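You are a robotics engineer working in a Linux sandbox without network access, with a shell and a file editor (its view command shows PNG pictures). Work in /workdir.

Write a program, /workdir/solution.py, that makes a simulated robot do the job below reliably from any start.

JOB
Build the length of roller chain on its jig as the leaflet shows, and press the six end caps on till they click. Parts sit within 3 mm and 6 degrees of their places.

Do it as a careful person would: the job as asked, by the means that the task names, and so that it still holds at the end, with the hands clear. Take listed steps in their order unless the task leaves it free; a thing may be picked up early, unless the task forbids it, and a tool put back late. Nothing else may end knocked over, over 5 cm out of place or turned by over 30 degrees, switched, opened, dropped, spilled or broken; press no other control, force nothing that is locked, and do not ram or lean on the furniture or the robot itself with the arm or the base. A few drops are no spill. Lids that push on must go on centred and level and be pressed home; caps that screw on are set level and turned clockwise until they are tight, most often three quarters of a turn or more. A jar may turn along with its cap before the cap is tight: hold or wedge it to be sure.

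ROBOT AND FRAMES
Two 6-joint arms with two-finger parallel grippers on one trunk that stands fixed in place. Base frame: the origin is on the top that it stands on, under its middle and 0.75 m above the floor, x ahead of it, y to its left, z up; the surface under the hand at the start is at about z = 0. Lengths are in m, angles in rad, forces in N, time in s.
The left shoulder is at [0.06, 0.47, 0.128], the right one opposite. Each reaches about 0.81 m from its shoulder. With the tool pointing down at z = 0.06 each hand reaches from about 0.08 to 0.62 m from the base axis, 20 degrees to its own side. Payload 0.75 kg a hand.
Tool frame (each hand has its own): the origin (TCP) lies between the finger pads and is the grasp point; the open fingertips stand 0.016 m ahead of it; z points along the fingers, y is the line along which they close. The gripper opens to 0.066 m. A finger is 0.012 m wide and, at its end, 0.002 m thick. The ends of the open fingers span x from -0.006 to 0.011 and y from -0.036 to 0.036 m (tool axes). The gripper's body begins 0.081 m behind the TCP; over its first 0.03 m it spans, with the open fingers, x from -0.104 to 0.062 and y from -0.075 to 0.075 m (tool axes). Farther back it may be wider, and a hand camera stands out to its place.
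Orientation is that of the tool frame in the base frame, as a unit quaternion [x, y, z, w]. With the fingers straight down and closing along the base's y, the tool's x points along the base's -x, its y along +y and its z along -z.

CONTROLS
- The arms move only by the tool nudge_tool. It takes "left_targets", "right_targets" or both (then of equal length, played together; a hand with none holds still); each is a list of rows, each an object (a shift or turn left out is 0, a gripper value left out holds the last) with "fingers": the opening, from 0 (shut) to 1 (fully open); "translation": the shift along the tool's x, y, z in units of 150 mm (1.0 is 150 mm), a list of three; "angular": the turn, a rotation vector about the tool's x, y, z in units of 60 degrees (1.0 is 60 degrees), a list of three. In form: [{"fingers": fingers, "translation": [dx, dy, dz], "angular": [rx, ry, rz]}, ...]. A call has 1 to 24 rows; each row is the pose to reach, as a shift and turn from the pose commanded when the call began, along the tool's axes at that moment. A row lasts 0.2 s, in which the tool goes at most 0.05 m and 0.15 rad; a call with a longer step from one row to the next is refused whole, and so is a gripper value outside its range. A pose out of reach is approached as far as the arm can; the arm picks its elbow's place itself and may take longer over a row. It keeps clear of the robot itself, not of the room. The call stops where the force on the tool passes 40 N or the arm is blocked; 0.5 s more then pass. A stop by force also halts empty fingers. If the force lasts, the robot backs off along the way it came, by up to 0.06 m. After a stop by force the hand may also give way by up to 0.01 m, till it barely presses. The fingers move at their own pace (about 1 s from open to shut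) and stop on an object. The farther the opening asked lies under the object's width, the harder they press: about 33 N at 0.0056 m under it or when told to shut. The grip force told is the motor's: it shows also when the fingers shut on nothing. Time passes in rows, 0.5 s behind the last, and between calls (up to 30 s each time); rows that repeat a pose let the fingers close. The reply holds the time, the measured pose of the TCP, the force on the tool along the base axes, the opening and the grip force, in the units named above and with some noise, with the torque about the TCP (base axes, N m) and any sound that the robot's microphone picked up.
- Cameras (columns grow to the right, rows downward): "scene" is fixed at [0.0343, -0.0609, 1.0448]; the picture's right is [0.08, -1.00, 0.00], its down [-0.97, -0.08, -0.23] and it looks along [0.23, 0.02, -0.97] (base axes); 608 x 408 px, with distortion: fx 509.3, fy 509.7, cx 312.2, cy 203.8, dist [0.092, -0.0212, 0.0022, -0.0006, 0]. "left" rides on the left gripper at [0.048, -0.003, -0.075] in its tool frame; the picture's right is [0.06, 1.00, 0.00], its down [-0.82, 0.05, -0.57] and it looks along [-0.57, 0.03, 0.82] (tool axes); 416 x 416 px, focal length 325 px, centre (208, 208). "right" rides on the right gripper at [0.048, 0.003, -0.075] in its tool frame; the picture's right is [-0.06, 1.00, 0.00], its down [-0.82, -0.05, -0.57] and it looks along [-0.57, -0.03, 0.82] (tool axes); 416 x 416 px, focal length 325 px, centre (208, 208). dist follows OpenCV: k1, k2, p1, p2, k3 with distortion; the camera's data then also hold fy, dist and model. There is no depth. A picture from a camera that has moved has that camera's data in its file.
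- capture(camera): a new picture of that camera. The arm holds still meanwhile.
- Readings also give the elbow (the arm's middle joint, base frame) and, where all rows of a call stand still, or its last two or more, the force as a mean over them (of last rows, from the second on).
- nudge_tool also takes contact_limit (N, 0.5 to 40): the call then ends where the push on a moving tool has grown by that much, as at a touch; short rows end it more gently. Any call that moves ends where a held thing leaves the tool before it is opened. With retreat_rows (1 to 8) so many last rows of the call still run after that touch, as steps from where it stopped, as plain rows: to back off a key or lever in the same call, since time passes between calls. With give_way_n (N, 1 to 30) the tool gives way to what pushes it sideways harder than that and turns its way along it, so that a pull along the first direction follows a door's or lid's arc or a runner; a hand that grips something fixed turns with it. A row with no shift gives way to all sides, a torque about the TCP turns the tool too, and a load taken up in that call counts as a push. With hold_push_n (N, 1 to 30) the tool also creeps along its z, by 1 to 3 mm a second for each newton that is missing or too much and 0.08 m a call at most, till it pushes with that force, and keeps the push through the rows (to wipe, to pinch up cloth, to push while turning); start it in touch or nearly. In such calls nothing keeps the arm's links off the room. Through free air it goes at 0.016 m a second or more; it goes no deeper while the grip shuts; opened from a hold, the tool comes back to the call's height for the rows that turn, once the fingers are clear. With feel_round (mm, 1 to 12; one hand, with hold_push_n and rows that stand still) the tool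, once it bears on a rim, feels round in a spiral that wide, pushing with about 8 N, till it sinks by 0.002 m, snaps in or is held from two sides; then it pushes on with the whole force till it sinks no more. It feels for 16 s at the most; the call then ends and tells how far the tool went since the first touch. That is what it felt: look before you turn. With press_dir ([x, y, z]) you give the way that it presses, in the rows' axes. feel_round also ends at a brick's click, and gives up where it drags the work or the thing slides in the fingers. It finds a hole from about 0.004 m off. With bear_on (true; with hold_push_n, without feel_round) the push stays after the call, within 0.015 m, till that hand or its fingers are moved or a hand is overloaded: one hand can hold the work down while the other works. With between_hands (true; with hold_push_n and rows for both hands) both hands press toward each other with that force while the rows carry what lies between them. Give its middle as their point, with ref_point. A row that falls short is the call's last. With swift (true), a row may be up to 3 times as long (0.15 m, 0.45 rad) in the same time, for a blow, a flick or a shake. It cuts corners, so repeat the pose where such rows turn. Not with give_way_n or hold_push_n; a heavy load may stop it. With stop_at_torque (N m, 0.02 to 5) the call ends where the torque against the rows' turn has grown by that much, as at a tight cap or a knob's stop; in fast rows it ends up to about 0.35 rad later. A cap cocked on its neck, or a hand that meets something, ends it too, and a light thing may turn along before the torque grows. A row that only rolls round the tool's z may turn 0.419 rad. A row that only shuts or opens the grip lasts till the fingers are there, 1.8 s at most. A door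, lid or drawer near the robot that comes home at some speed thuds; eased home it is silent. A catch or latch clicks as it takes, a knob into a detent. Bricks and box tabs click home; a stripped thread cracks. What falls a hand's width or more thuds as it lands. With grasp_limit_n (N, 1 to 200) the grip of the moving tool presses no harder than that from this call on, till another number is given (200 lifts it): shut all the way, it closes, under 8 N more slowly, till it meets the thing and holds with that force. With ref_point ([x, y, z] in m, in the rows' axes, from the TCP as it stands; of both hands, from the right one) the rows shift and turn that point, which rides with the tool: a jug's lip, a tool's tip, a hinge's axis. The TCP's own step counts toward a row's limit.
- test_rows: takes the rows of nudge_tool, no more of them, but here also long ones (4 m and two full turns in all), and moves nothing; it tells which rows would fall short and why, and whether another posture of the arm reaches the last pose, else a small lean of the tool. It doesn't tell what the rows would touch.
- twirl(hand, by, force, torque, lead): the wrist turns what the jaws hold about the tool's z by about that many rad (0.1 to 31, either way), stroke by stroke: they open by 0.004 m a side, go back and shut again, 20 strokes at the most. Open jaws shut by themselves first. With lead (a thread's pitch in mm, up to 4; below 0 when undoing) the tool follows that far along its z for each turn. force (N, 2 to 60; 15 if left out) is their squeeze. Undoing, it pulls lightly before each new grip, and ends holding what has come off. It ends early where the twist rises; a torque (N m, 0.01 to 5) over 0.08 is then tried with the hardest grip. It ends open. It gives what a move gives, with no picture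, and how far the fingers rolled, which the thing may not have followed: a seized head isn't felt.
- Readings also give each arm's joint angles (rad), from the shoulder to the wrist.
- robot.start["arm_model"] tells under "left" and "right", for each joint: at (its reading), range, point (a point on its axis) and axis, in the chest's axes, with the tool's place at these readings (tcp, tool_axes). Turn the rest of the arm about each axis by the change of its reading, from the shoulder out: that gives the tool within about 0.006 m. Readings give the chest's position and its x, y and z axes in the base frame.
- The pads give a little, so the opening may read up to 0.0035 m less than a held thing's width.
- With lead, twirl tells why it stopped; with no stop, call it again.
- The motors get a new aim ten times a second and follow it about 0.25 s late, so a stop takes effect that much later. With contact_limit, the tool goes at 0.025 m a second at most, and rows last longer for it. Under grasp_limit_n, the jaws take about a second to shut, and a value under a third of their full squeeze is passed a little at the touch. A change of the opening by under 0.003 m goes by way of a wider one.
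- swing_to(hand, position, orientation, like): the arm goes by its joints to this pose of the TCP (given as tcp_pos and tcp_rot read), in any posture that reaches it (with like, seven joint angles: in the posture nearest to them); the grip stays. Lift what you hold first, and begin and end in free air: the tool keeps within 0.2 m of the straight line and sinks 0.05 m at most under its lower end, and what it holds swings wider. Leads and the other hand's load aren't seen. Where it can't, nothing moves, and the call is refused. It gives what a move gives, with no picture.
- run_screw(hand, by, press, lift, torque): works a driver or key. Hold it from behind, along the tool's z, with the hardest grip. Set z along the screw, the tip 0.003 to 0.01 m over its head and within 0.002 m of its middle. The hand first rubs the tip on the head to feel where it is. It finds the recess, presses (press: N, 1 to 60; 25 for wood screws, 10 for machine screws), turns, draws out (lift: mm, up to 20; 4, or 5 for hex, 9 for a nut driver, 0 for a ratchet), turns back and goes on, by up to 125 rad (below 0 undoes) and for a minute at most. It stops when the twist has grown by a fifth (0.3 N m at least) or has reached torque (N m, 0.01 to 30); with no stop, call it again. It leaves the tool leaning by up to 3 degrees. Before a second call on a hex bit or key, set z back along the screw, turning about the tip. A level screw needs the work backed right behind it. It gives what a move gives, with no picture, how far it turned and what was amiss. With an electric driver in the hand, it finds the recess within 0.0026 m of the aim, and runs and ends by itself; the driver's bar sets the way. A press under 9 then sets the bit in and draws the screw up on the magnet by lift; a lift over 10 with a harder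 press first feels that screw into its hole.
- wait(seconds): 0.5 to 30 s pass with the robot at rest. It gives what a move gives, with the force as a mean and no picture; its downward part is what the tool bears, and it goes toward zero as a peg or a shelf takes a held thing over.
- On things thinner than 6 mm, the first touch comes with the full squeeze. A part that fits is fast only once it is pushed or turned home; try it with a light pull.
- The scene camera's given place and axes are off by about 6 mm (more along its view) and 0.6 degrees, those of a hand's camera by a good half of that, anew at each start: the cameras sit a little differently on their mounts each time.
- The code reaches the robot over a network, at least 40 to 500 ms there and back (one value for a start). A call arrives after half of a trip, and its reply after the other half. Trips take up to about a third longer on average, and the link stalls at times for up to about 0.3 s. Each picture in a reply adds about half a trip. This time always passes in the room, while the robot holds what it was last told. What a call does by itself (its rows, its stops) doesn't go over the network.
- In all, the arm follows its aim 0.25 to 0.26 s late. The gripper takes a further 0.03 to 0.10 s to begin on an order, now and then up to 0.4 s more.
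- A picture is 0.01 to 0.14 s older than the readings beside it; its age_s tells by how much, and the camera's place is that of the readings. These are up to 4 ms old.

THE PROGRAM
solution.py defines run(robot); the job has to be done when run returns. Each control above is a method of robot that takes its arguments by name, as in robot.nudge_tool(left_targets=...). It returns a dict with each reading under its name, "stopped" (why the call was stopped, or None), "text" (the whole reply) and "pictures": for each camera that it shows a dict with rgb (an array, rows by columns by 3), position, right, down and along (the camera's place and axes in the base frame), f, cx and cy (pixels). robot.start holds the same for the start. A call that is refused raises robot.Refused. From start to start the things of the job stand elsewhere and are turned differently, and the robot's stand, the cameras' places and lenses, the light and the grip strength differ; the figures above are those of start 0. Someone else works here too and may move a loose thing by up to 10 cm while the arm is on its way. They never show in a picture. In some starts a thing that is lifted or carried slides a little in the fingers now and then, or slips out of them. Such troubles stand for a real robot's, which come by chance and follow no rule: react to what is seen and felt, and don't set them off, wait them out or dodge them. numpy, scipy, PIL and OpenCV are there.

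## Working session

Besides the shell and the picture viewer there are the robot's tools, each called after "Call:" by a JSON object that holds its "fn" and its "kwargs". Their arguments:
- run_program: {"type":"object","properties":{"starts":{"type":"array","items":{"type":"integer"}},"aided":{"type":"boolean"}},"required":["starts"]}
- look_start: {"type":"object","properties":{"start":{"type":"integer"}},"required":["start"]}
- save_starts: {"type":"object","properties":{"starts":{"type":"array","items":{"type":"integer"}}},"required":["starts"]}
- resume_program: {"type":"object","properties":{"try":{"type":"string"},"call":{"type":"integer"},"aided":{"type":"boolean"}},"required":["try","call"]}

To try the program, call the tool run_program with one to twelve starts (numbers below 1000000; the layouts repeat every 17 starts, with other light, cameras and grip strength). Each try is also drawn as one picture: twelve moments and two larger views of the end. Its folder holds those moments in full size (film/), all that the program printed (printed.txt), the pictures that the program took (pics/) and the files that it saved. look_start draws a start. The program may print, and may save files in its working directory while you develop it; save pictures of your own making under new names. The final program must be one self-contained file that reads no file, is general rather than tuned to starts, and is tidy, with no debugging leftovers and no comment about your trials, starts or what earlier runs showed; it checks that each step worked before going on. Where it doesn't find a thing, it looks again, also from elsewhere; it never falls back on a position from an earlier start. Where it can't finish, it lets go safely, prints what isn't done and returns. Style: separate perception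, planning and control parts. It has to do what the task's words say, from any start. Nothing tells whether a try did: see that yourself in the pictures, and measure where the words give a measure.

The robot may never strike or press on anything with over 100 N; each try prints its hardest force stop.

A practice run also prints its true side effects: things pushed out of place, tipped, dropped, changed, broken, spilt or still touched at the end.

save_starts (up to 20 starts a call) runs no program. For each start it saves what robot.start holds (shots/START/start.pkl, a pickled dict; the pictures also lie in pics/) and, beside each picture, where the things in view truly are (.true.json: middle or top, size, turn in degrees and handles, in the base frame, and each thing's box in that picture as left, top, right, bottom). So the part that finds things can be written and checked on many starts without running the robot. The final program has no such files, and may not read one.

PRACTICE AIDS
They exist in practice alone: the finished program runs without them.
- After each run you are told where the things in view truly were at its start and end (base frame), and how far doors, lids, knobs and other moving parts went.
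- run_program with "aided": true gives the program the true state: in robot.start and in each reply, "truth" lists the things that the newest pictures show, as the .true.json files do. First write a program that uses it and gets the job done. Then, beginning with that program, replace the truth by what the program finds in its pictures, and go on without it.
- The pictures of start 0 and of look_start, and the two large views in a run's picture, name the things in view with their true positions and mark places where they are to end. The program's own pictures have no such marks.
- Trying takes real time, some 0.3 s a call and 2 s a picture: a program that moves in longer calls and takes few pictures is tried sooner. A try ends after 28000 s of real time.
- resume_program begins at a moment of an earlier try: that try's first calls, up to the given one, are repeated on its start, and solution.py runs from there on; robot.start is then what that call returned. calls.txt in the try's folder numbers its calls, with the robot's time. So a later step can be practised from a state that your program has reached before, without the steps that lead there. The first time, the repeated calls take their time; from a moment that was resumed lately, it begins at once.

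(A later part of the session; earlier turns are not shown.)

```bash
cd /workdir; wc -l src/*.py dev/*.py; cat src/a_geometry.py src/b_shape.py
```

```text
   109 src/a_geometry.py
   125 src/b_shape.py
   155 src/c_models.py
    95 src/d_kinematics.py
   266 src/e_vision.py
    59 src/f_calibration.py
   245 src/g_find.py
   118 src/h_planning.py
   188 src/hh_moves.py
   140 src/i_control.py
    75 dev/base.py
    39 dev/devwrap.py
    41 dev/e1.py
    17 dev/e10run.py
    59 dev/e11run.py
    25 dev/e2.py
    47 dev/e3.py
    29 dev/e4.py
    20 dev/e4run.py
    26 dev/e5run.py
    39 dev/e6lib.py
    47 dev/e6run.py
    31 dev/e7run.py
    18 dev/e8run.py
    20 dev/e9run.py
    23 dev/fake.py
    28 dev/geo.py
    20 dev/j1.py
    12 dev/j2.py
     9 dev/j3.py
    17 dev/k1.py
    23 dev/k2.py
    23 dev/k3.py
    72 dev/lib.py
    20 dev/mont.py
     9 dev/plot.py
    13 dev/rect.py
    57 dev/s1.py
    54 dev/study.py
    71 dev/study1.py
    32 dev/study2.py
    56 dev/study3.py
    49 dev/study4.py
    14 dev/t1.py
    54 dev/t2.py
    16 dev/t3.py
    12 dev/t4.py
     7 dev/u1.py
    19 dev/u10.py
    11 dev/u11.py
    23 dev/u2.py
    14 dev/u3.py
    14 dev/u4.py
    12 dev/u5.py
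    21 dev/u6.py
    19 dev/u7.py
    18 dev/u8.py
    23 dev/u9.py
     6 dev/v1.py
  2904 total
"""Builds a length of roller chain on its jig: pin links, inner links, outer plates, rollers, end caps."""
import itertools

import cv2
import numpy as np
from scipy.spatial.transform import Rotation

MM = 0.001
DEG = np.pi / 180
UP = np.array([0.0, 0.0, 1.0])


# ======================================================================================================
# Geometry. A pose is a 4 x 4 matrix, a twist is six numbers: a shift, then a rotation vector.
# ======================================================================================================

def rot_x(a):
    c, s = np.cos(a), np.sin(a)
    return np.array([[1.0, 0, 0], [0, c, -s], [0, s, c]])


def rot_y(a):
    c, s = np.cos(a), np.sin(a)
    return np.array([[c, 0, s], [0, 1.0, 0], [-s, 0, c]])


def rot_z(a):
    c, s = np.cos(a), np.sin(a)
    return np.array([[c, -s, 0], [s, c, 0], [0, 0, 1.0]])


def rotation(vector):
    return cv2.Rodrigues(np.array(vector, float))[0]


def pose(position=(0, 0, 0), turn=None):
    T = np.eye(4)
    T[:3, 3] = position
    if turn is not None:
        T[:3, :3] = turn
    return T


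def inverse(T):
    return pose(-T[:3, :3].T @ T[:3, 3], T[:3, :3].T)


def carry(T, points):
    return np.asarray(points) @ T[:3, :3].T + T[:3, 3]


def shifted(T, shift):
    return pose(T[:3, 3] + shift, T[:3, :3])


def from_twist(twist):
    return pose(twist[:3], rotation(twist[3:]))


def to_twist(T):
    return np.r_[T[:3, 3], Rotation.from_matrix(T[:3, :3]).as_rotvec()]


def adjoint(T):
    """The matrix that takes a twist given in the frame T to the frame that T stands in."""
    R, (x, y, z) = T[:3, :3], T[:3, 3]
    return np.block([[R, np.array([[0, -z, y], [z, 0, -x], [-y, x, 0]]) @ R], [np.zeros((3, 3)), R]])


def between(A, B, share):
    """The pose that lies this share of the way from A to B."""
    return A @ from_twist(share * to_twist(inverse(A) @ B))


def norm(v):
    return np.linalg.norm(v, axis=-1)


def unit(v):
    v = np.asarray(v, float)
    return v / np.maximum(norm(v), 1e-12)[..., None]


def circle(angles):
    return np.stack([np.cos(angles), np.sin(angles), 0 * angles], -1)


def steps(half, step):
    """Evenly spaced numbers about zero."""
    return np.arange(-round(half / step), round(half / step) + 1) * step


def grid(*axes):
    return np.array(list(itertools.product(*axes)), float)


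def angle_between(a, b):
    return float(np.arccos(np.clip(unit(a) @ unit(b), -1, 1)))


def heading(T):
    return float(np.arctan2(T[1, 0], T[0, 0]))


def frame_along(z, x):
    """The rotation whose z is the given one, with its x as near to the given one as can be."""
    z = unit(z)
    y = unit(np.cross(z, x))
    return np.column_stack([np.cross(y, z), y, z])


# ======================================================================================================
# Models of the things. They are drawn up in millimetres, with z up from their feet and x along their length.
# ======================================================================================================

class Shape:
    """A rigid thing made of upright cylinders and boxes, with the edges that a picture shows of it."""

    def __init__(self, name):
        self.name = name
        self.cylinders = np.zeros((0, 5))       # x, y, radius, bottom, top
        self.boxes = np.zeros((0, 6))           # x, y, half length, half width, bottom, top
        self.rods = np.zeros((0, 6))            # where outlines are sampled: x, y, radius, z, slope, weight
        self.rims = np.zeros((0, 16))           # point, tangent, both faces' normals, hole, dark hole, weights

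    def add_rim(self, points, tangents, face, other_face, weights, hole=False, dark=False):
        """Edges between two faces. The weights hold where one of the faces is in sight, and where both are."""
        columns = np.broadcast_arrays(points * MM, tangents, face, other_face)
        self.rims = np.vstack([self.rims, np.hstack([*columns, np.tile([hole, dark, *weights], (len(points), 1))])])

    def add_line(self, a, b, face, other_face, count, weights):
        a, b = np.array(a, float), np.array(b, float)
        self.add_rim(a + (np.arange(count)[:, None] + 0.5) / count * (b - a), unit(b - a), face, other_face, weights)

    def add_arc(self, x, y, z, radius, up, count, weights, start=0.0, sweep=2 * np.pi):
        out = circle(start + sweep * (np.arange(count) + 0.5) / count)
        self.add_rim([x, y, z] + radius * out, np.cross(UP, out), up * UP, out, weights)

    def add_hole(self, x, y, z, radius, up, count, dark=True):
        """The mouth of a dark hole, or of one that is seen through."""
        out = circle(2 * np.pi * (np.arange(count) + 0.5) / count)
        self.add_rim([x, y, z] + radius * out, np.cross(UP, out), up * UP, up * UP if dark else -out,
                     (1, float(dark)), True, dark)

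    def add_rod(self, x, y, radius, bottom, top, count, top_radius=None, weight=1.0):
        """A cylinder or cone, of which the outline is seen."""
        top_radius = radius if top_radius is None else top_radius
        share = (np.arange(count) + 0.5) / count
        sizes = np.broadcast_arrays(x, y, radius + share * (top_radius - radius), bottom + share * (top - bottom))
        rest = np.tile([(top_radius - radius) / (top - bottom), weight], (count, 1))
        self.rods = np.vstack([self.rods, np.hstack([np.column_stack(sizes) * MM, rest])])
        self.cylinders = np.vstack([self.cylinders, np.array([x, y, min(radius, top_radius), bottom, top]) * MM])

    def add_block(self, x, y, length, width, bottom, top, spacing=None, weight=1.0):
        """A box; with a spacing, the edges of its top are sampled."""
        self.boxes = np.vstack([self.boxes, np.array([x, y, length / 2, width / 2, bottom, top]) * MM])
        corners = np.array([[1, -1, 0], [1, 1, 0], [-1, 1, 0], [-1, -1, 0]]) * [length / 2, width / 2, 0] + [x, y, top]
        for a, b in zip(corners, np.roll(corners, -1, 0)) if spacing else ():
            self.add_line(a, b, UP, unit(np.cross(b - a, UP)), max(round(norm(b - a) / spacing), 1), (weight, weight))

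    def add_link_plate(self, radius, bottom, top, bottom_weights, top_weights):
        self.add_block(0, 0, 2 * PIN_X, 2 * radius, bottom, top)
        for side in (1, -1):
            self.add_rod(side * PIN_X, 0, radius, bottom, top, 0)
            for z, up, weights in ((bottom, -1, bottom_weights), (top, 1, top_weights)):
                self.add_arc(side * PIN_X, 0, z, radius, up, 12, weights, -side * np.pi / 2, np.pi)
                self.add_line([-PIN_X, side * radius, z], [PIN_X, side * radius, z], up * UP,
                              np.array([0.0, side, 0]), 10, weights)

    def finish(self):
        """Works out the bounds, points all over each box and cylinder, and balls that fill the cylinders."""
        x, y, radius, bottom, top = self.cylinders.T
        boxes = np.vstack([self.boxes, np.column_stack([x, y, radius, radius, bottom, top])])
        self.low = np.r_[(boxes[:, :2] - boxes[:, 2:4]).min(0), boxes[:, 4].min()]
        self.high = np.r_[(boxes[:, :2] + boxes[:, 2:4]).max(0), boxes[:, 5].max()]
        self.middle, self.radius = (self.low + self.high) / 2, norm(self.high - self.low) / 2
        self.corners = np.array(list(itertools.product(*zip(self.low, self.high))))
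        self.solids = [grid(*(np.linspace(low, high, 2 + int((high - low) / 0.04)) for low, high in
                              ((x - a, x + a), (y - b, y + b), (bottom, top)))) for x, y, a, b, bottom, top in self.boxes]
        self.solids += [np.vstack([[x, y, z] + radius * circle(np.arange(12) * np.pi / 6)
                                   for z in np.linspace(bottom, top, 2 + int((top - bottom) / 0.04))])
                        for x, y, radius, bottom, top in self.cylinders]
        self.balls = np.array([(x, y, z, radius) for x, y, radius, bottom, top in self.cylinders
                               for z in np.linspace(bottom, top, 1 + int((top - bottom) / 0.012))]).reshape(-1, 4)
        return self

    def edges(self, eye):
        """The edges seen from this place: points, tangents, which of them ring a dark hole, and weights."""
        rims = self.rims
        sight = unit(eye - rims[:, :3])
        faces = sum((sight * rims[:, i:i + 3]).sum(1) > 0.02 for i in (6, 9))
        weights = np.choose(faces, [0, rims[:, 14], rims[:, 15]])
        parts = [np.column_stack([rims[:, :6], rims[:, 12:14], weights])[weights > 0]]
        x, y, radius, z, slope, weight = self.rods.T
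        cosine = (radius + slope * (eye[2] - z)) / np.maximum(np.hypot(eye[0] - x, eye[1] - y), 1e-9)
        for side in (1, -1):
            out = circle(np.arctan2(eye[1] - y, eye[0] - x) + side * np.arccos(np.clip(cosine, -1, 1)))
            rows = np.column_stack([np.column_stack([x, y, z]) + radius[:, None] * out, slope[:, None] * out + UP,
                                    0 * z, 0 * z, weight])
            parts.append(rows[np.abs(cosine) < 0.9])
        rows = np.vstack(parts)
        mouths = rows[:, :3] + rows[:, 6:7] * np.sign(eye[2] - rows[:, 2:3]) * UP * 2.2 * MM
        rows = rows[~self.hides(mouths, eye, -0.1 * MM)]
        return rows[:, :3], rows[:, 3:6], rows[:, 7] > 0, rows[:, 8]

    def hides(self, points, eye, margin):
        """Which points the thing, grown by the margin, hides from the eye."""
        ray = eye - points
        ray = np.where(np.abs(ray) < 1e-9, 1e-9, ray)[:, None, :]
        points = points[:, None, :]
        hidden = np.zeros(len(points), bool)
        if len(self.cylinders):
            x, y, radius, bottom, top = self.cylinders.T
            t0, t1 = (bottom - margin - points[..., 2]) / ray[..., 2], (top + margin - points[..., 2]) / ray[..., 2]
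            first, last = np.maximum(np.minimum(t0, t1), 0), np.minimum(np.maximum(t0, t1), 1)
            dx, dy = points[..., 0] - x, points[..., 1] - y
            t = np.clip(-(dx * ray[..., 0] + dy * ray[..., 1]) / (ray[..., :2] ** 2).sum(-1), first, last)
            hidden |= ((first < last) & (np.hypot(dx + t * ray[..., 0], dy + t * ray[..., 1]) < radius + margin)).any(1)
        if len(self.boxes):
            x, y, a, b, bottom, top = self.boxes.T
            t0 = (np.column_stack([x - a, y - b, bottom]) - margin - points) / ray
            t1 = (np.column_stack([x + a, y + b, top]) + margin - points) / ray
            first, last = np.maximum(np.minimum(t0, t1).max(-1), 0), np.minimum(np.maximum(t0, t1).min(-1), 1)
            hidden |= (first < last).any(1)
        return hidden

    def distance(self, points):
        """How far each point is from the thing; below zero inside it."""
        px, py, pz = points.T[:, :, None]
        x, y, radius, bottom, top = self.cylinders.T
        round_gaps = np.stack([np.hypot(px - x, py - y) - radius, np.maximum(bottom - pz, pz - top)], -1)
        x, y, a, b, bottom, top = self.boxes.T
        box_gaps = np.stack([np.abs(px - x) - a, np.abs(py - y) - b, np.maximum(bottom - pz, pz - top)], -1)
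        return np.hstack([norm(np.maximum(g, 0)) + np.minimum(g.max(-1), 0) for g in (round_gaps, box_gaps)]).min(1)
```

```bash
cd /workdir; cat src/c_models.py src/d_kinematics.py
```

```text
PIN_X = 31.75 / 2


def pin_link_shape(foot=3.8, plate=7.8, pb=8.9, pt=11.1, collar=3.95, ct=25.0, pin=2.7, tip=1.6, top=145.0):
    shape = Shape('pin link')
    shape.add_link_plate(plate, pb, pt, (1, 0), (1, 0))
    for x in (PIN_X, -PIN_X):
        shape.add_rod(x, 0, foot, 0, pb, 2, weight=0.5)
        shape.add_arc(x, 0, 0, foot, -1, 6, (0.5, 0))
        shape.add_rod(x, 0, collar, pt, ct, 3, weight=0.5)
        shape.add_rod(x, 0, pin, ct, top - 2, 16, weight=0.7)
        shape.add_rod(x, 0, pin, top - 2, top, 0, tip)
        shape.add_arc(x, 0, top, tip, 1, 8, (0.7, 0))
        shape.add_arc(x, 0, ct, collar, 1, 8, (0, 0.3))
    return shape.finish()


def inner_link_shape(plate=7.85, thick=2.7, top=14.0, bush=7.2, hole=4.4, sink=0.2):
    shape = Shape('inner link')
    shape.add_link_plate(plate, 0, thick, (0.7, 0.7), (0.4, 0.2))
    shape.add_link_plate(plate, top - thick, top, (0.4, 0.2), (1, 0.7))
    for x in (PIN_X, -PIN_X):
        shape.add_rod(x, 0, bush, thick, top - thick, 3)
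        shape.add_hole(x, 0, top - sink, hole, 1, 10)
        shape.add_hole(x, 0, sink, hole, -1, 10)
    return shape.finish()


def outer_plate_shape(plate=7.85, top=2.2, hole=3.05, sink=0.5):
    shape = Shape('outer plate')
    shape.add_link_plate(plate, 0, top, (1, 0), (1, 0))
    for x in (PIN_X, -PIN_X):
        shape.add_hole(x, 0, top - sink, hole, 1, 10, dark=False)
        shape.add_hole(x, 0, sink, hole, -1, 10, dark=False)
    return shape.finish()


def roller_shape(radius=10.27, top=108.0, hole=4.45, rim=0.3):
    shape = Shape('roller')
    shape.add_rod(0, 0, radius, 0, top, 24)
    for z, up in ((0, -1), (top, 1)):
        shape.add_arc(0, 0, z - up * rim, radius, up, 24, (1, 0.5))
        shape.add_hole(0, 0, z, hole, up, 12)
    return shape.finish()


def end_cap_shape(radius=7.9, shoulder=12.0, top=13.7, flat=6.5, hole=3.0):
    shape = Shape('end cap')
    shape.add_rod(0, 0, radius, 0, shoulder, 5)
    shape.add_rod(0, 0, radius, shoulder, top, 0, flat)
    shape.add_arc(0, 0, 0, radius, -1, 24, (1, 0.5))
    shape.add_arc(0, 0, shoulder, radius, 1, 20, (0.6, 0.3))
    shape.add_arc(0, 0, top, flat, 1, 20, (0.8, 0.8))
    shape.add_hole(0, 0, 0, hole, -1, 10)
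    return shape.finish()


def jig_shape(length=230.0, width=60.3, top=21.0, hole=4.1, sink=1.0):
    shape = Shape('jig')
    shape.add_block(0, 0, length, width, 0, top, 6)
    shape.add_block(0, 0, 266, 30, 0, 9)
    for i in range(6):
        shape.add_hole((2 * i - 5) * PIN_X, 0, top - sink, hole, 1, 12)
    return shape.finish()


def plate_tray_shape(length=230.0, width=180.0, top=16.0, hy=55.0, ry=-55.0, rl=205.0, rw=9.0, rt=24.0):
    shape = Shape('plate tray')
    shape.add_block(0, 0, length, width, 0, top, 8)
    shape.add_block(0, ry, rl, rw, top, rt, 12, 0.3)
    for x in (-70, 0, 70):
        for side in (1, -1):
            shape.add_hole(x + side * PIN_X, hy, top - 1, 4.1, 1, 8)
    return shape.finish()


def roller_tray_shape(length=210.0, width=210.0, top=16.0):
    shape = Shape('roller tray')
    shape.add_block(0, 0, length, width, 0, top, 8)
    return shape.finish()


def leaflet_shape(width=420.0, height=297.0):
    """The board, upright and facing -y, with the room that its stand takes behind it."""
    shape = Shape('leaflet')
    shape.add_block(0, 86, width, 170, 0, height)
    corners = np.array([[-1, 0, 1], [-1, 0, 0], [1, 0, 0], [1, 0, 1]]) * [width / 2, 0, height]
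    front = np.array([0.0, -1.0, 0.0])
    for a, b in zip(corners, corners[1:]):
        shape.add_line(a, b, front, front, 16, (1, 1))
    return shape.finish()


def block_shape(name, length, width, height):
    shape = Shape(name)
    shape.add_block(0, 0, length, width, 0, height)
    return shape.finish()


def post_shape(name, *levels):
    """Upright cylinders on one axis, each given by its radius and its height."""
    shape = Shape(name)
    for radius, height in levels:
        shape.add_rod(0, 0, radius, 0, height, 0)
    return shape.finish()


PIN_LINK, INNER_LINK, OUTER_PLATE = pin_link_shape(), inner_link_shape(), outer_plate_shape()
ROLLER, END_CAP = roller_shape(), end_cap_shape()
JIG, PLATE_TRAY, ROLLER_TRAY, LEAFLET = jig_shape(), plate_tray_shape(), roller_tray_shape(), leaflet_shape()
POLE = post_shape('pole', (66, 28), (48, 75), (22, 1000))


class Thing:
    """A shape at a pose."""

    def __init__(self, shape, T):
        self.shape, self.pose = shape, T
        self.share = self.evidence = 0.0        # how well pictures bore it out when it was fitted

    @property
    def middle(self):
        return carry(self.pose, self.shape.middle)

    def solids(self):
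        return [carry(self.pose, points) for points in self.shape.solids]

    def distance(self, points):
        return self.shape.distance(carry(inverse(self.pose), points))

    def hides(self, points, eye, margin):
        ray = eye - points
        along = np.clip(((self.middle - points) * ray).sum(1) / (ray * ray).sum(1), 0, 1)
        hidden = norm(points + along[:, None] * ray - self.middle) < self.shape.radius + max(margin, 0)
        if hidden.any():
            to_own = inverse(self.pose)
            hidden[hidden] = self.shape.hides(carry(to_own, points[hidden]), carry(to_own, eye), margin)
        return hidden


def gaps(points, radii, things, enough=0.03):
    """How much room each ball has to the table and to the things; exact only up to what is enough."""
    flat, radii = points.reshape(-1, 3), np.broadcast_to(radii, points.shape[:-1]).ravel()
    room = np.minimum(flat[:, 2] - radii, enough)
    low, high = flat.min(0) - radii.max() - enough, flat.max(0) + radii.max() + enough
    for thing in things:
        corners = carry(thing.pose, thing.shape.corners)
        own_low, own_high = corners.min(0), corners.max(0)
        if np.all(own_low < high) and np.all(own_high > low):
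            near = np.flatnonzero(np.maximum(own_low - flat, flat - own_high).max(1) < radii + enough)
            if len(near):
                room[near] = np.minimum(room[near], thing.distance(flat[near]) - radii[near])
    return room.reshape(points.shape[:-1])


# ======================================================================================================
# Kinematics
# ======================================================================================================

SIDES = ('left', 'right')
UPPER_ARM = np.array([0.0595, 0.0, 0.3])
FOREARM, HAND_LENGTH, WRIST_REACH = 0.3, 0.2, 0.592
JOINT_LOW = np.array([-2.9, -1.72, 0.1, -2.8, 0.2, -2.9])
JOINT_HIGH = np.array([2.9, 1.17, 3.02, 2.8, 2.12, 2.9])
FULL_OPENING = 0.066


class Kinematics:
    """One arm's joints, and how its true hand and camera stand off from what the motors read."""

    # Spread of the errors: camera mount (6), joint zeros (6), the arm's stand (6).
    SPREAD = np.r_[3 * MM, 3 * MM, 6 * MM, [0.005] * 3, 0.015, 0.02, 0.02, 0.05, 0.05, 0.05, [3 * MM] * 3, [0.008] * 3]

    def __init__(self, side):
        self.side = side
        self.sign = 1.0 if side == 'right' else -1.0
        self.shoulder = np.array([0.06, -0.47 * self.sign, 0.128])
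        self.errors = np.zeros(18)
        self.given_mount = np.eye(4)

    def chain(self, q):
        """The tool's pose, and a point on each joint's axis with that axis."""
        R1 = rot_z(self.sign * q[0])
        elbow = self.shoulder + R1 @ rot_y(q[1]) @ UPPER_ARM
        R3 = R1 @ rot_y(q[1] + q[2])
        wrist = elbow + FOREARM * R3[:, 2]
        R5 = R3 @ rot_z(self.sign * q[3]) @ rot_y(q[4])
        tool = pose(wrist + HAND_LENGTH * R5[:, 2], R5 @ rot_z(self.sign * q[5]))
        points = np.array([self.shoulder, self.shoulder, elbow, wrist, wrist, wrist])
        axes = np.array([self.sign * UP, R1[:, 1], R1[:, 1], self.sign * R3[:, 2], R5[:, 1], self.sign * R5[:, 2]])
        return tool, points, axes

    def read_pose(self, q):
        return self.chain(q)[0]

    def jacobian(self, q):
        tool, points, axes = self.chain(q)
        return np.vstack([np.cross(axes, tool[:3, 3] - points).T, axes.T])

    def stand(self):
        return pose(self.shoulder) @ from_twist(self.errors[12:]) @ pose(-self.shoulder)

    def tool(self, q):
        return self.stand() @ self.read_pose(q + self.errors[6:12])

    def mount(self):
        return self.given_mount @ from_twist(self.errors[:6])

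    def camera(self, q):
        return self.tool(q) @ self.mount()

    def camera_by_errors(self, q):
        """How the camera moves, as a twist in its own frame, with each of the errors."""
        _, points, axes = self.chain(q + self.errors[6:12])
        to_camera = adjoint(inverse(self.camera(q)) @ self.stand())
        return np.hstack([np.eye(6), to_camera @ np.vstack([np.cross(points, axes).T, axes.T]),
                          to_camera @ adjoint(pose(self.shoulder))])

    def refine(self, q, position, turn, turn_noise):
        """Joint angles that agree with the coarse angle readings and with the finer readings of the pose."""
        read = self.read_pose(q)
        miss = np.r_[position - read[:3, 3], Rotation.from_matrix(turn @ read[:3, :3].T).as_rotvec()]
        weights = np.r_[[1 / (0.12 * MM)] * 3, [1 / turn_noise] * 3]
        A = np.vstack([self.jacobian(q) * weights[:, None], np.eye(6) / 0.001])
        return q + np.linalg.lstsq(A, np.r_[miss * weights, np.zeros(6)], rcond=None)[0]

    def solve(self, T, checked=True):
        """The joint readings that bring the true tool to this pose, or None if it is out of reach."""
        T = inverse(self.stand()) @ T
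        wrist = T[:3, 3] - HAND_LENGTH * T[:3, 2] - self.shoulder
        upper, distance = norm(UPPER_ARM), norm(wrist)
        if checked and not (0.13 < distance < WRIST_REACH and np.hypot(wrist[0], wrist[1]) > 0.03):
            return None
        crank = np.arctan2(UPPER_ARM[0], UPPER_ARM[2])
        bend = np.arccos(np.clip((distance ** 2 - upper ** 2 - FOREARM ** 2) / (2 * upper * FOREARM), -1, 1))
        waist = np.arctan2(wrist[1], wrist[0])
        lift = np.arctan2(np.hypot(wrist[0], wrist[1]), wrist[2]) - crank \
            - np.arctan2(FOREARM * np.sin(bend), upper + FOREARM * np.cos(bend))
        M = (rot_z(waist) @ rot_y(lift + bend + crank)).T @ T[:3, :3]
        q = np.array([self.sign * waist, lift, bend + crank, self.sign * np.arctan2(M[1, 2], M[0, 2]),
                      np.arccos(np.clip(M[2, 2], -1, 1)), self.sign * np.arctan2(M[2, 1], -M[2, 0])])
        q -= self.errors[6:12]
        return q if not checked or (np.all(q > JOINT_LOW) and np.all(q < JOINT_HIGH)) else None


def hand_turn(azimuth, lean):
    """The fingers point down and lean towards the azimuth; the camera is behind them and looks that way."""
    return rot_z(azimuth) @ rot_y(np.pi - lean)
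```

```bash
cd /workdir; cat src/e_vision.py src/f_calibration.py
```

```text
# ======================================================================================================
# Perception: pictures, and fitting the models to their edges
# ======================================================================================================

COLOUR_MIX = np.array([[1 / 3, 1 / 3, 1 / 3], [0.9, 0, -0.9], [-0.5, 1, -0.5]], np.float32)
FINGER_OUTLINE = np.array([[7.6, 0, 16.6], [-2, 0, 16.6], [7.9, 1.8, 16], [-19, 4.7, -30], [-31, 8, -62],
                           [16.2, 19.7, -25], [22, 33, -55], [-30, 70, -62], [20, 70, -62]]) * MM


def doubled(vectors):
    """Plane vectors with their angles doubled, so that opposite ones count alike."""
    x, y = vectors[..., 0], vectors[..., 1]
    return np.stack([x * x - y * y, 2 * x * y], -1)


def edge_field(rgb):
    """A picture's edges: their doubled normals, which near a length of one at clear edges."""
    mixed = cv2.GaussianBlur(rgb.astype(np.float32) @ COLOUR_MIX.T, (0, 0), 0.6)
    slopes = np.stack([cv2.Sobel(mixed, -1, dx, 1 - dx, scale=1 / 8) for dx in (1, 0)], -1)
    return doubled(slopes).sum(2) / ((slopes ** 2).sum((2, 3))[..., None] + 4.0 ** 2)


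def camera_pose(picture):
    axes = np.column_stack([picture['right'], picture['down'], picture['along']])
    return pose(picture['position'], Rotation.from_matrix(axes).as_matrix())


class View:
    """A hand camera's picture, with the joint angles that it was taken at."""

    def __init__(self, picture, kinematics, q, opening):
        self.kin, self.q, self.opening = kinematics, q, opening
        self.focal, self.centre = picture['f'], np.array([picture['cx'], picture['cy']]) - 0.5
        self.rgb = cv2.GaussianBlur(np.ascontiguousarray(picture['rgb'], np.uint8), (0, 0), 0.6)
        self.reset()

    def reset(self):
        """Places the camera and marks what the fingers leave free, by what is known of the arm by now."""
        self.place(np.zeros(6))
        self.fields = {}
        self.free = np.zeros(self.rgb.shape[:2], np.uint8)
        self.free[2:-2, 2:-2] = 1
        for side in (1, -1):
            corners = self.project(carry(self.tool, (FINGER_OUTLINE + [0, self.opening / 2, 0]) * [1, side, 1]))
            cv2.fillConvexPoly(self.free, cv2.convexHull(np.round(corners).astype(np.int32)), 0)
        self.free = cv2.erode(self.free, np.ones((5, 5), np.uint8))

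    def place(self, nudge):
        """Puts the camera where the arm holds it, but for a small twist."""
        self.nudge = nudge
        self.pose = self.kin.camera(self.q) @ from_twist(nudge)
        self.tool = self.pose @ inverse(self.kin.mount())
        self.eye = self.pose[:3, 3]

    def project(self, points):
        local = (points - self.eye) @ self.pose[:3, :3]
        return np.where(local[..., 2:] > 0.005, local[..., :2] / np.maximum(local[..., 2:], 0.005) * self.focal, 1e4) \
            + self.centre

    def pick(self, image, pixels):
        """The image's values at the nearest pixels."""
        last = np.array(image.shape[1::-1]) - 1
        pixels = np.clip(pixels + 0.5, 0, last).astype(int)
        return image[pixels[..., 1], pixels[..., 0]]

    def colours(self, pixels):
        flat = pixels.reshape(len(pixels), -1, 2).astype(np.float32)
        return cv2.remap(self.rgb, flat, None, cv2.INTER_LINEAR, borderMode=cv2.BORDER_REPLICATE) \
            .reshape(pixels.shape[:-1] + (3,)).astype(np.float32)

    def shows(self, points, scenery=(), margin=0.0):
        seen = self.pick(self.free, self.project(points)) > 0
        for thing in scenery:
            if seen.any():
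                seen[seen] = ~thing.hides(points[seen], self.eye, margin)
        return seen

    def edges(self, thing, scenery=()):
        """The thing's edges that are in sight: points (in its frame), their normals in the picture, which of them
        ring a dark hole (the normal points out of it), and weights."""
        points, tangents, dark, weights = thing.shape.edges(carry(inverse(thing.pose), self.eye))
        seen = self.shows(carry(thing.pose, points), [other for other in scenery if other is not thing], -0.15 * MM)
        points, tangents = points[seen], tangents[seen]
        at, along, out = self.project(carry(thing.pose, points + 0.1 * MM * np.array(
            [0 * tangents, tangents, np.cross(tangents, UP)])))
        normals = unit(along - at)[:, ::-1] * [1, -1]
        normals *= np.where(((out - at) * normals).sum(1) < 0, -1, 1)[:, None]
        return points, normals, dark[seen], weights[seen]

    def match(self, pixels, normals, dark, reach):
        """How far along each normal the picture has an edge, and how clear that is."""
        offsets = np.arange(-np.ceil(2 * reach) - 2, np.ceil(2 * reach) + 3) / 2
        sideways = np.array([-0.8, 0, 0.8])[:, None] * (normals[:, ::-1] * [1, -1])[:, None, None]
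        profile = self.colours(pixels[:, None, None] + offsets[:, None, None] * normals[:, None, None] + sideways)
        steps = (profile[:, 2:] - profile[:, :-2]).mean(2) @ COLOUR_MIX.T
        strength = np.where(dark[:, None], np.maximum(steps[..., 0], 0), norm(steps))
        before, here, after, offsets = strength[:, :-2], strength[:, 1:-1], strength[:, 2:], offsets[2:-2]
        merit = (here >= before) * (here > after) * np.sqrt(here) * np.exp(-(offsets / reach) ** 2)
        best = np.arange(len(merit)), merit.argmax(1)
        a, b, c = before[best], here[best], after[best]
        fine = np.clip(0.25 * (a - c) / np.minimum(a - 2 * b + c, -1e-6), -0.25, 0.25)
        return offsets[best[1]] + fine, (merit[best] > 0) * np.clip((b - 3) / 7, 0, 1)

    def field(self, blur):
        if blur not in self.fields:
            field = edge_field(self.rgb) * self.free[..., None]
            self.fields[blur] = (127 * cv2.GaussianBlur(field, (0, 0), blur)).astype(np.int8)
        return self.fields[blur]

    def cover(self, solids, grow):
        """The pixels covered by the convex solids, each given by points; grown or shrunk by so many pixels."""
        mask = np.zeros_like(self.free)
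        for points in solids:
            pixels = self.project(points[(points - self.eye) @ self.pose[:3, 2] > 0.01])
            if len(pixels) > 2:
                cv2.fillConvexPoly(mask, cv2.convexHull(np.round(pixels).astype(np.int32)), 1)
        return (cv2.dilate if grow > 0 else cv2.erode)(mask, np.ones((2 * abs(grow) + 1,) * 2, np.uint8)) > 0

    def oddness(self, fixtures, others):
        """How unlike the table or the fixture's top each pixel is; infinite where known things cover it."""
        free = (self.free > 0) & ~self.cover([solid for thing in others for solid in thing.solids()], 3)
        surfaces = [free & ~self.cover([solid for thing in fixtures for solid in thing.solids()], 3)]
        for thing in fixtures:
            body = thing.solids()[0]
            surfaces.append(free & self.cover([body[body[:, 2] > body[:, 2].max() - MM]], -2))
        odd = np.full(self.free.shape, np.inf, np.float32)
        for mask in surfaces:
            if mask.sum() > 1500:
                filled = np.where(mask[..., None], self.rgb, np.median(self.rgb[mask][::7], 0).astype(np.uint8))
                around = cv2.resize(cv2.medianBlur(filled[::4, ::4], 21), mask.shape[::-1])
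                unlike = np.log((filled + np.float32(12)) / (around + np.float32(12))) @ COLOUR_MIX.T
                odd[mask] = cv2.blur(np.minimum(norm(unlike * np.float32([1, 2.5, 2.5])), 0.8), (5, 5))[mask]
        return odd

    def agreement(self, pixels, normals, blur):
        """How well the picture has edges with these normals at these pixels, from -1 to 1."""
        found, wanted = self.pick(self.field(blur), pixels), doubled(normals)
        return (found[..., 0] * wanted[:, 0] + found[..., 1] * wanted[:, 1]) / 127


class Chart:
    """A grid over a part of the table, onto which pictures are laid. Its columns go along x, its rows along y."""

    def __init__(self, low, high, step):
        self.step = step
        x, y = np.meshgrid(np.arange(low[0], high[0], step), np.arange(low[1], high[1], step))
        self.places = np.dstack([x, y, 0 * x])

    def outlines(self, views, height, blur):
        """The edges that the views show in the level at this height, as their mean over the views."""
        total, count = 0.0, 0.0
        for view in views:
            pixels = view.project(self.places + height * UP)
            seen = cv2.erode(view.pick(view.free, pixels), np.ones((3, 3), np.uint8)).astype(np.float32)[..., None]
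            total, count = total + edge_field(view.colours(pixels)) * seen, count + seen
        return cv2.GaussianBlur(total / np.maximum(count, 1), (0, 0), blur / self.step)

    def best_outline(self, field, shape, yaws, scales=(1.0,)):
        """The score, pose and scale with which the shape, seen from above, best fits the field of edges."""
        points, tangents, _, weights = shape.edges(10 * UP)
        best = (-np.inf, None, None)
        for yaw, scale in itertools.product(yaws, scales):
            cells = np.round(scale * (points @ rot_z(yaw).T)[:, :2] / self.step).astype(int)
            corner = cells.min(0)
            template = np.zeros((*(np.ptp(cells, axis=0)[::-1] + 1), 2), np.float32)
            np.add.at(template, tuple((cells - corner).T[::-1]),
                      -doubled(tangents @ rot_z(yaw).T) * weights[:, None] / weights.sum())
            _, score, _, (column, row) = cv2.minMaxLoc(cv2.matchTemplate(field, template, cv2.TM_CCORR))
            if score > best[0]:
                best = score, pose(self.places[row, column] - np.r_[corner, 0] * self.step, rot_z(yaw)), scale
        return best


class Guess:
    """A thing that is thought to lie where it is now, but for a twist about a frame with a given spread."""

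    def __init__(self, thing, spread, frame=None):
        self.thing, self.spread = thing, np.array(spread, float)
        self.frame = pose(thing.middle) if frame is None else frame
        self.local = inverse(self.frame) @ thing.pose
        self.twist = np.zeros(6)

    def place(self, twist):
        self.twist = twist
        self.thing.pose = self.frame @ from_twist(twist) @ self.local

    def slopes(self, points, gradients):
        """Takes gradients by the points' places to gradients by the twist."""
        axes, pivot = self.frame[:3, :3], carry(self.frame, self.twist[:3])
        return np.hstack([gradients @ axes, np.cross(points - pivot, gradients) @ axes])


STEADY = np.array([0.25 * MM, 0.25 * MM, 0.5 * MM, 0.0008, 0.0008, 0.0008])


def fit(views, guesses, reaches, scenery=(), wobble=None, arms=()):
    """Moves the guessed things till their edges lie on the pictures' edges, which are sought within each of the
    reaches (in pixels) in turn. With a wobble, each camera may move by so much too; with arms, their errors are
    fitted as well."""
    spreads = [guess.spread for guess in guesses] + [kin.SPREAD for kin in arms] \
        + ([] if wobble is None else [wobble] * len(views))
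    slots = np.split(np.arange(sum(map(len, spreads))), np.cumsum([len(s) for s in spreads])[:-1])
    spread = np.concatenate(spreads)
    arm_slots, view_slots = dict(zip(arms, slots[len(guesses):])), slots[len(guesses) + len(arms):]
    for reach in reaches:
        sightings = []
        for (v, view), (g, guess) in itertools.product(enumerate(views), enumerate(guesses)):
            points, normals, dark, weights = view.edges(guess.thing, scenery)
            if len(points) > 3:
                pixels = view.project(carry(guess.thing.pose, points))
                offsets, clear = view.match(pixels, normals, dark, reach)
                sightings.append((v, g, points, normals, (pixels * normals).sum(1) + offsets, weights * clear))
        for scale in (0.6 * reach, 0.4 * reach, 0.3 * reach):
            state = np.concatenate([guess.twist for guess in guesses] + [kin.errors for kin in arms]
                                   + [view.nudge for view in views if wobble is not None])
            H, b = np.zeros((len(state), len(state))), np.zeros(len(state))
            for v, g, points, normals, found, weights in sightings:
                view, points = views[v], carry(guesses[g].thing.pose, points)
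                local = (points - view.eye) @ view.pose[:3, :3]
                misses = found - (view.project(points) * normals).sum(1)
                by_local = np.column_stack([normals, -(normals * local[:, :2]).sum(1) / local[:, 2]]) \
                    * view.focal / local[:, 2:]
                by_camera = np.hstack([-by_local, np.cross(by_local, local)])
                columns = [(slots[g], guesses[g].slopes(points, by_local @ view.pose[:3, :3].T))]
                if view.kin in arm_slots:
                    columns.append((arm_slots[view.kin], by_camera @ view.kin.camera_by_errors(view.q)))
                if wobble is not None:
                    columns.append((view_slots[v], by_camera))
                where, J = np.concatenate([c[0] for c in columns]), np.hstack([c[1] for c in columns])
                weighted = J.T * weights / (1 + (misses / scale) ** 2) ** 2 / max(scale, 0.6) ** 2
                H[np.ix_(where, where)] += weighted @ J
                b[where] += weighted @ misses
            state = state + spread * np.linalg.solve(H * np.outer(spread, spread) + np.eye(len(state)),
                                                     b * spread - state / np.maximum(spread, 1e-12))
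            for guess, slot in zip(guesses, slots):
                guess.place(state[slot])
            for kin, slot in arm_slots.items():
                kin.errors = state[slot]
            for v, view in enumerate(views):
                view.place(view.nudge if wobble is None else state[view_slots[v]])


def support(views, thing, scenery=()):
    """The share of the thing's edges in sight that the pictures bear out, and how much of them is in sight."""
    total = count = 0.0
    for view in views:
        points, normals, dark, weights = view.edges(thing, scenery)
        total += weights @ view.agreement(view.project(carry(thing.pose, points)), normals, 0.5)
        count += weights.sum()
    return total / max(count, 1.0), count


def search(views, shape, poses, shifts, blur, scenery=()):
    """Tries each pose with each shift. Returns for each pose its best score and the thing so shifted, best first."""
    found = []
    for T in poses:
        thing, totals, count = Thing(shape, T), np.zeros(len(shifts)), 5.0
        for view in views:
            points, normals, _, weights = view.edges(thing, scenery)
            pixels = view.project(carry(T, points) + shifts[:, None])
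            totals += view.agreement(pixels, normals, blur) @ weights
            count += weights.sum()
        found.append((totals.max() / count, Thing(shape, shifted(T, shifts[totals.argmax()]))))
    return sorted(found, key=lambda entry: -entry[0])


# ======================================================================================================
# Perception: the jig, and the arms' errors as the pictures of it show them
# ======================================================================================================

ACROSS = -np.pi / 2         # the jig and the trays lie roughly across the table
ON_TABLE = np.array([0.02, 0.02, 0, 0, 0, 0.1])


def sight_jig(view):
    """The jig's pose in the camera's frame, or None if the picture doesn't show it well."""
    chart = Chart(np.maximum(view.eye[:2] - 0.4, (0.03, -0.45)), np.minimum(view.eye[:2] + 0.4, (0.5, 0.45)), 2 * MM)
    if min(chart.places.shape[:2]) * chart.step < 0.3:
        return None
    score, T, scale = chart.best_outline(chart.outlines([view], JIG.high[2], 2 * MM), JIG,
                                         ACROSS + steps(30, 3) * DEG, 1 + steps(0.12, 0.04))
    if score < 0.15:
        return None
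    jig = Thing(JIG, shifted(T, (T[:3, 3] + JIG.high[2] * UP - view.eye) * (1 / scale - 1)))
    fit([view], [Guess(jig, [0.02] * 3 + [0.08] * 3)], (8, 6, 4, 3, 2))
    share, amount = support([view], jig)
    return inverse(view.pose) @ jig.pose if share > 0.7 and amount > 0.6 * len(JIG.rims) else None


def rough_calibration(sightings, arms):
    """Fits the arms' errors so that the sightings, pairs of a view and what sight_jig gave, agree on one jig."""
    for kin in arms:
        kin.errors = np.zeros(18)
    seen = np.array([view.kin.camera(view.q) @ local for view, local in sightings])
    place = np.r_[np.median(seen[:, :2, 3], 0), np.median([heading(T) for T in seen])]
    spread = np.concatenate([kin.SPREAD for kin in arms] + [[1.0, 1.0, 1.0]])
    noise = np.array([1 * MM, 1 * MM, 2 * MM, 0.02, 0.008, 0.004])
    for slack in (30, 15, 8, 5, 3, 2, 2, 2):
        jig = pose([*place[:2], 0], rot_z(place[2]))
        rows, misses = [np.diag(1 / spread)], [-np.concatenate([kin.errors for kin in arms] + [[0, 0, 0]]) / spread]
        for view, local in sightings:
            miss = to_twist(inverse(view.kin.camera(view.q) @ local) @ jig) / noise
            J = np.zeros((6, len(spread)))
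            J[:, 18 * arms.index(view.kin):][:, :18] = adjoint(inverse(local)) @ view.kin.camera_by_errors(view.q)
            J[:2, -3:-1], J[5, -1] = -jig[:2, :2].T, -1
            weight = 1 / (1 + (norm(miss) / slack / 2) ** 2)
            rows.append(J / noise[:, None] * weight)
            misses.append(miss * weight)
        change = np.linalg.lstsq(np.vstack(rows), np.concatenate(misses), rcond=None)[0]
        place = place + change[-3:]
        for i, kin in enumerate(arms):
            kin.errors = kin.errors + change[18 * i:18 * i + 18]
    return Thing(JIG, pose([*place[:2], 0], rot_z(place[2])))


def fine_calibration(views, landmarks, arms, scenery=()):
    """Fits the arms' errors and the landmarks' places to the edges in all views."""
    for reaches in ((5, 3), (2, 1.5, 1.5)):
        for view in views:
            view.reset()
        fit(views, [Guess(thing, ON_TABLE) for thing in landmarks], reaches, scenery, STEADY, arms)
    for view in views:
        view.reset()
```

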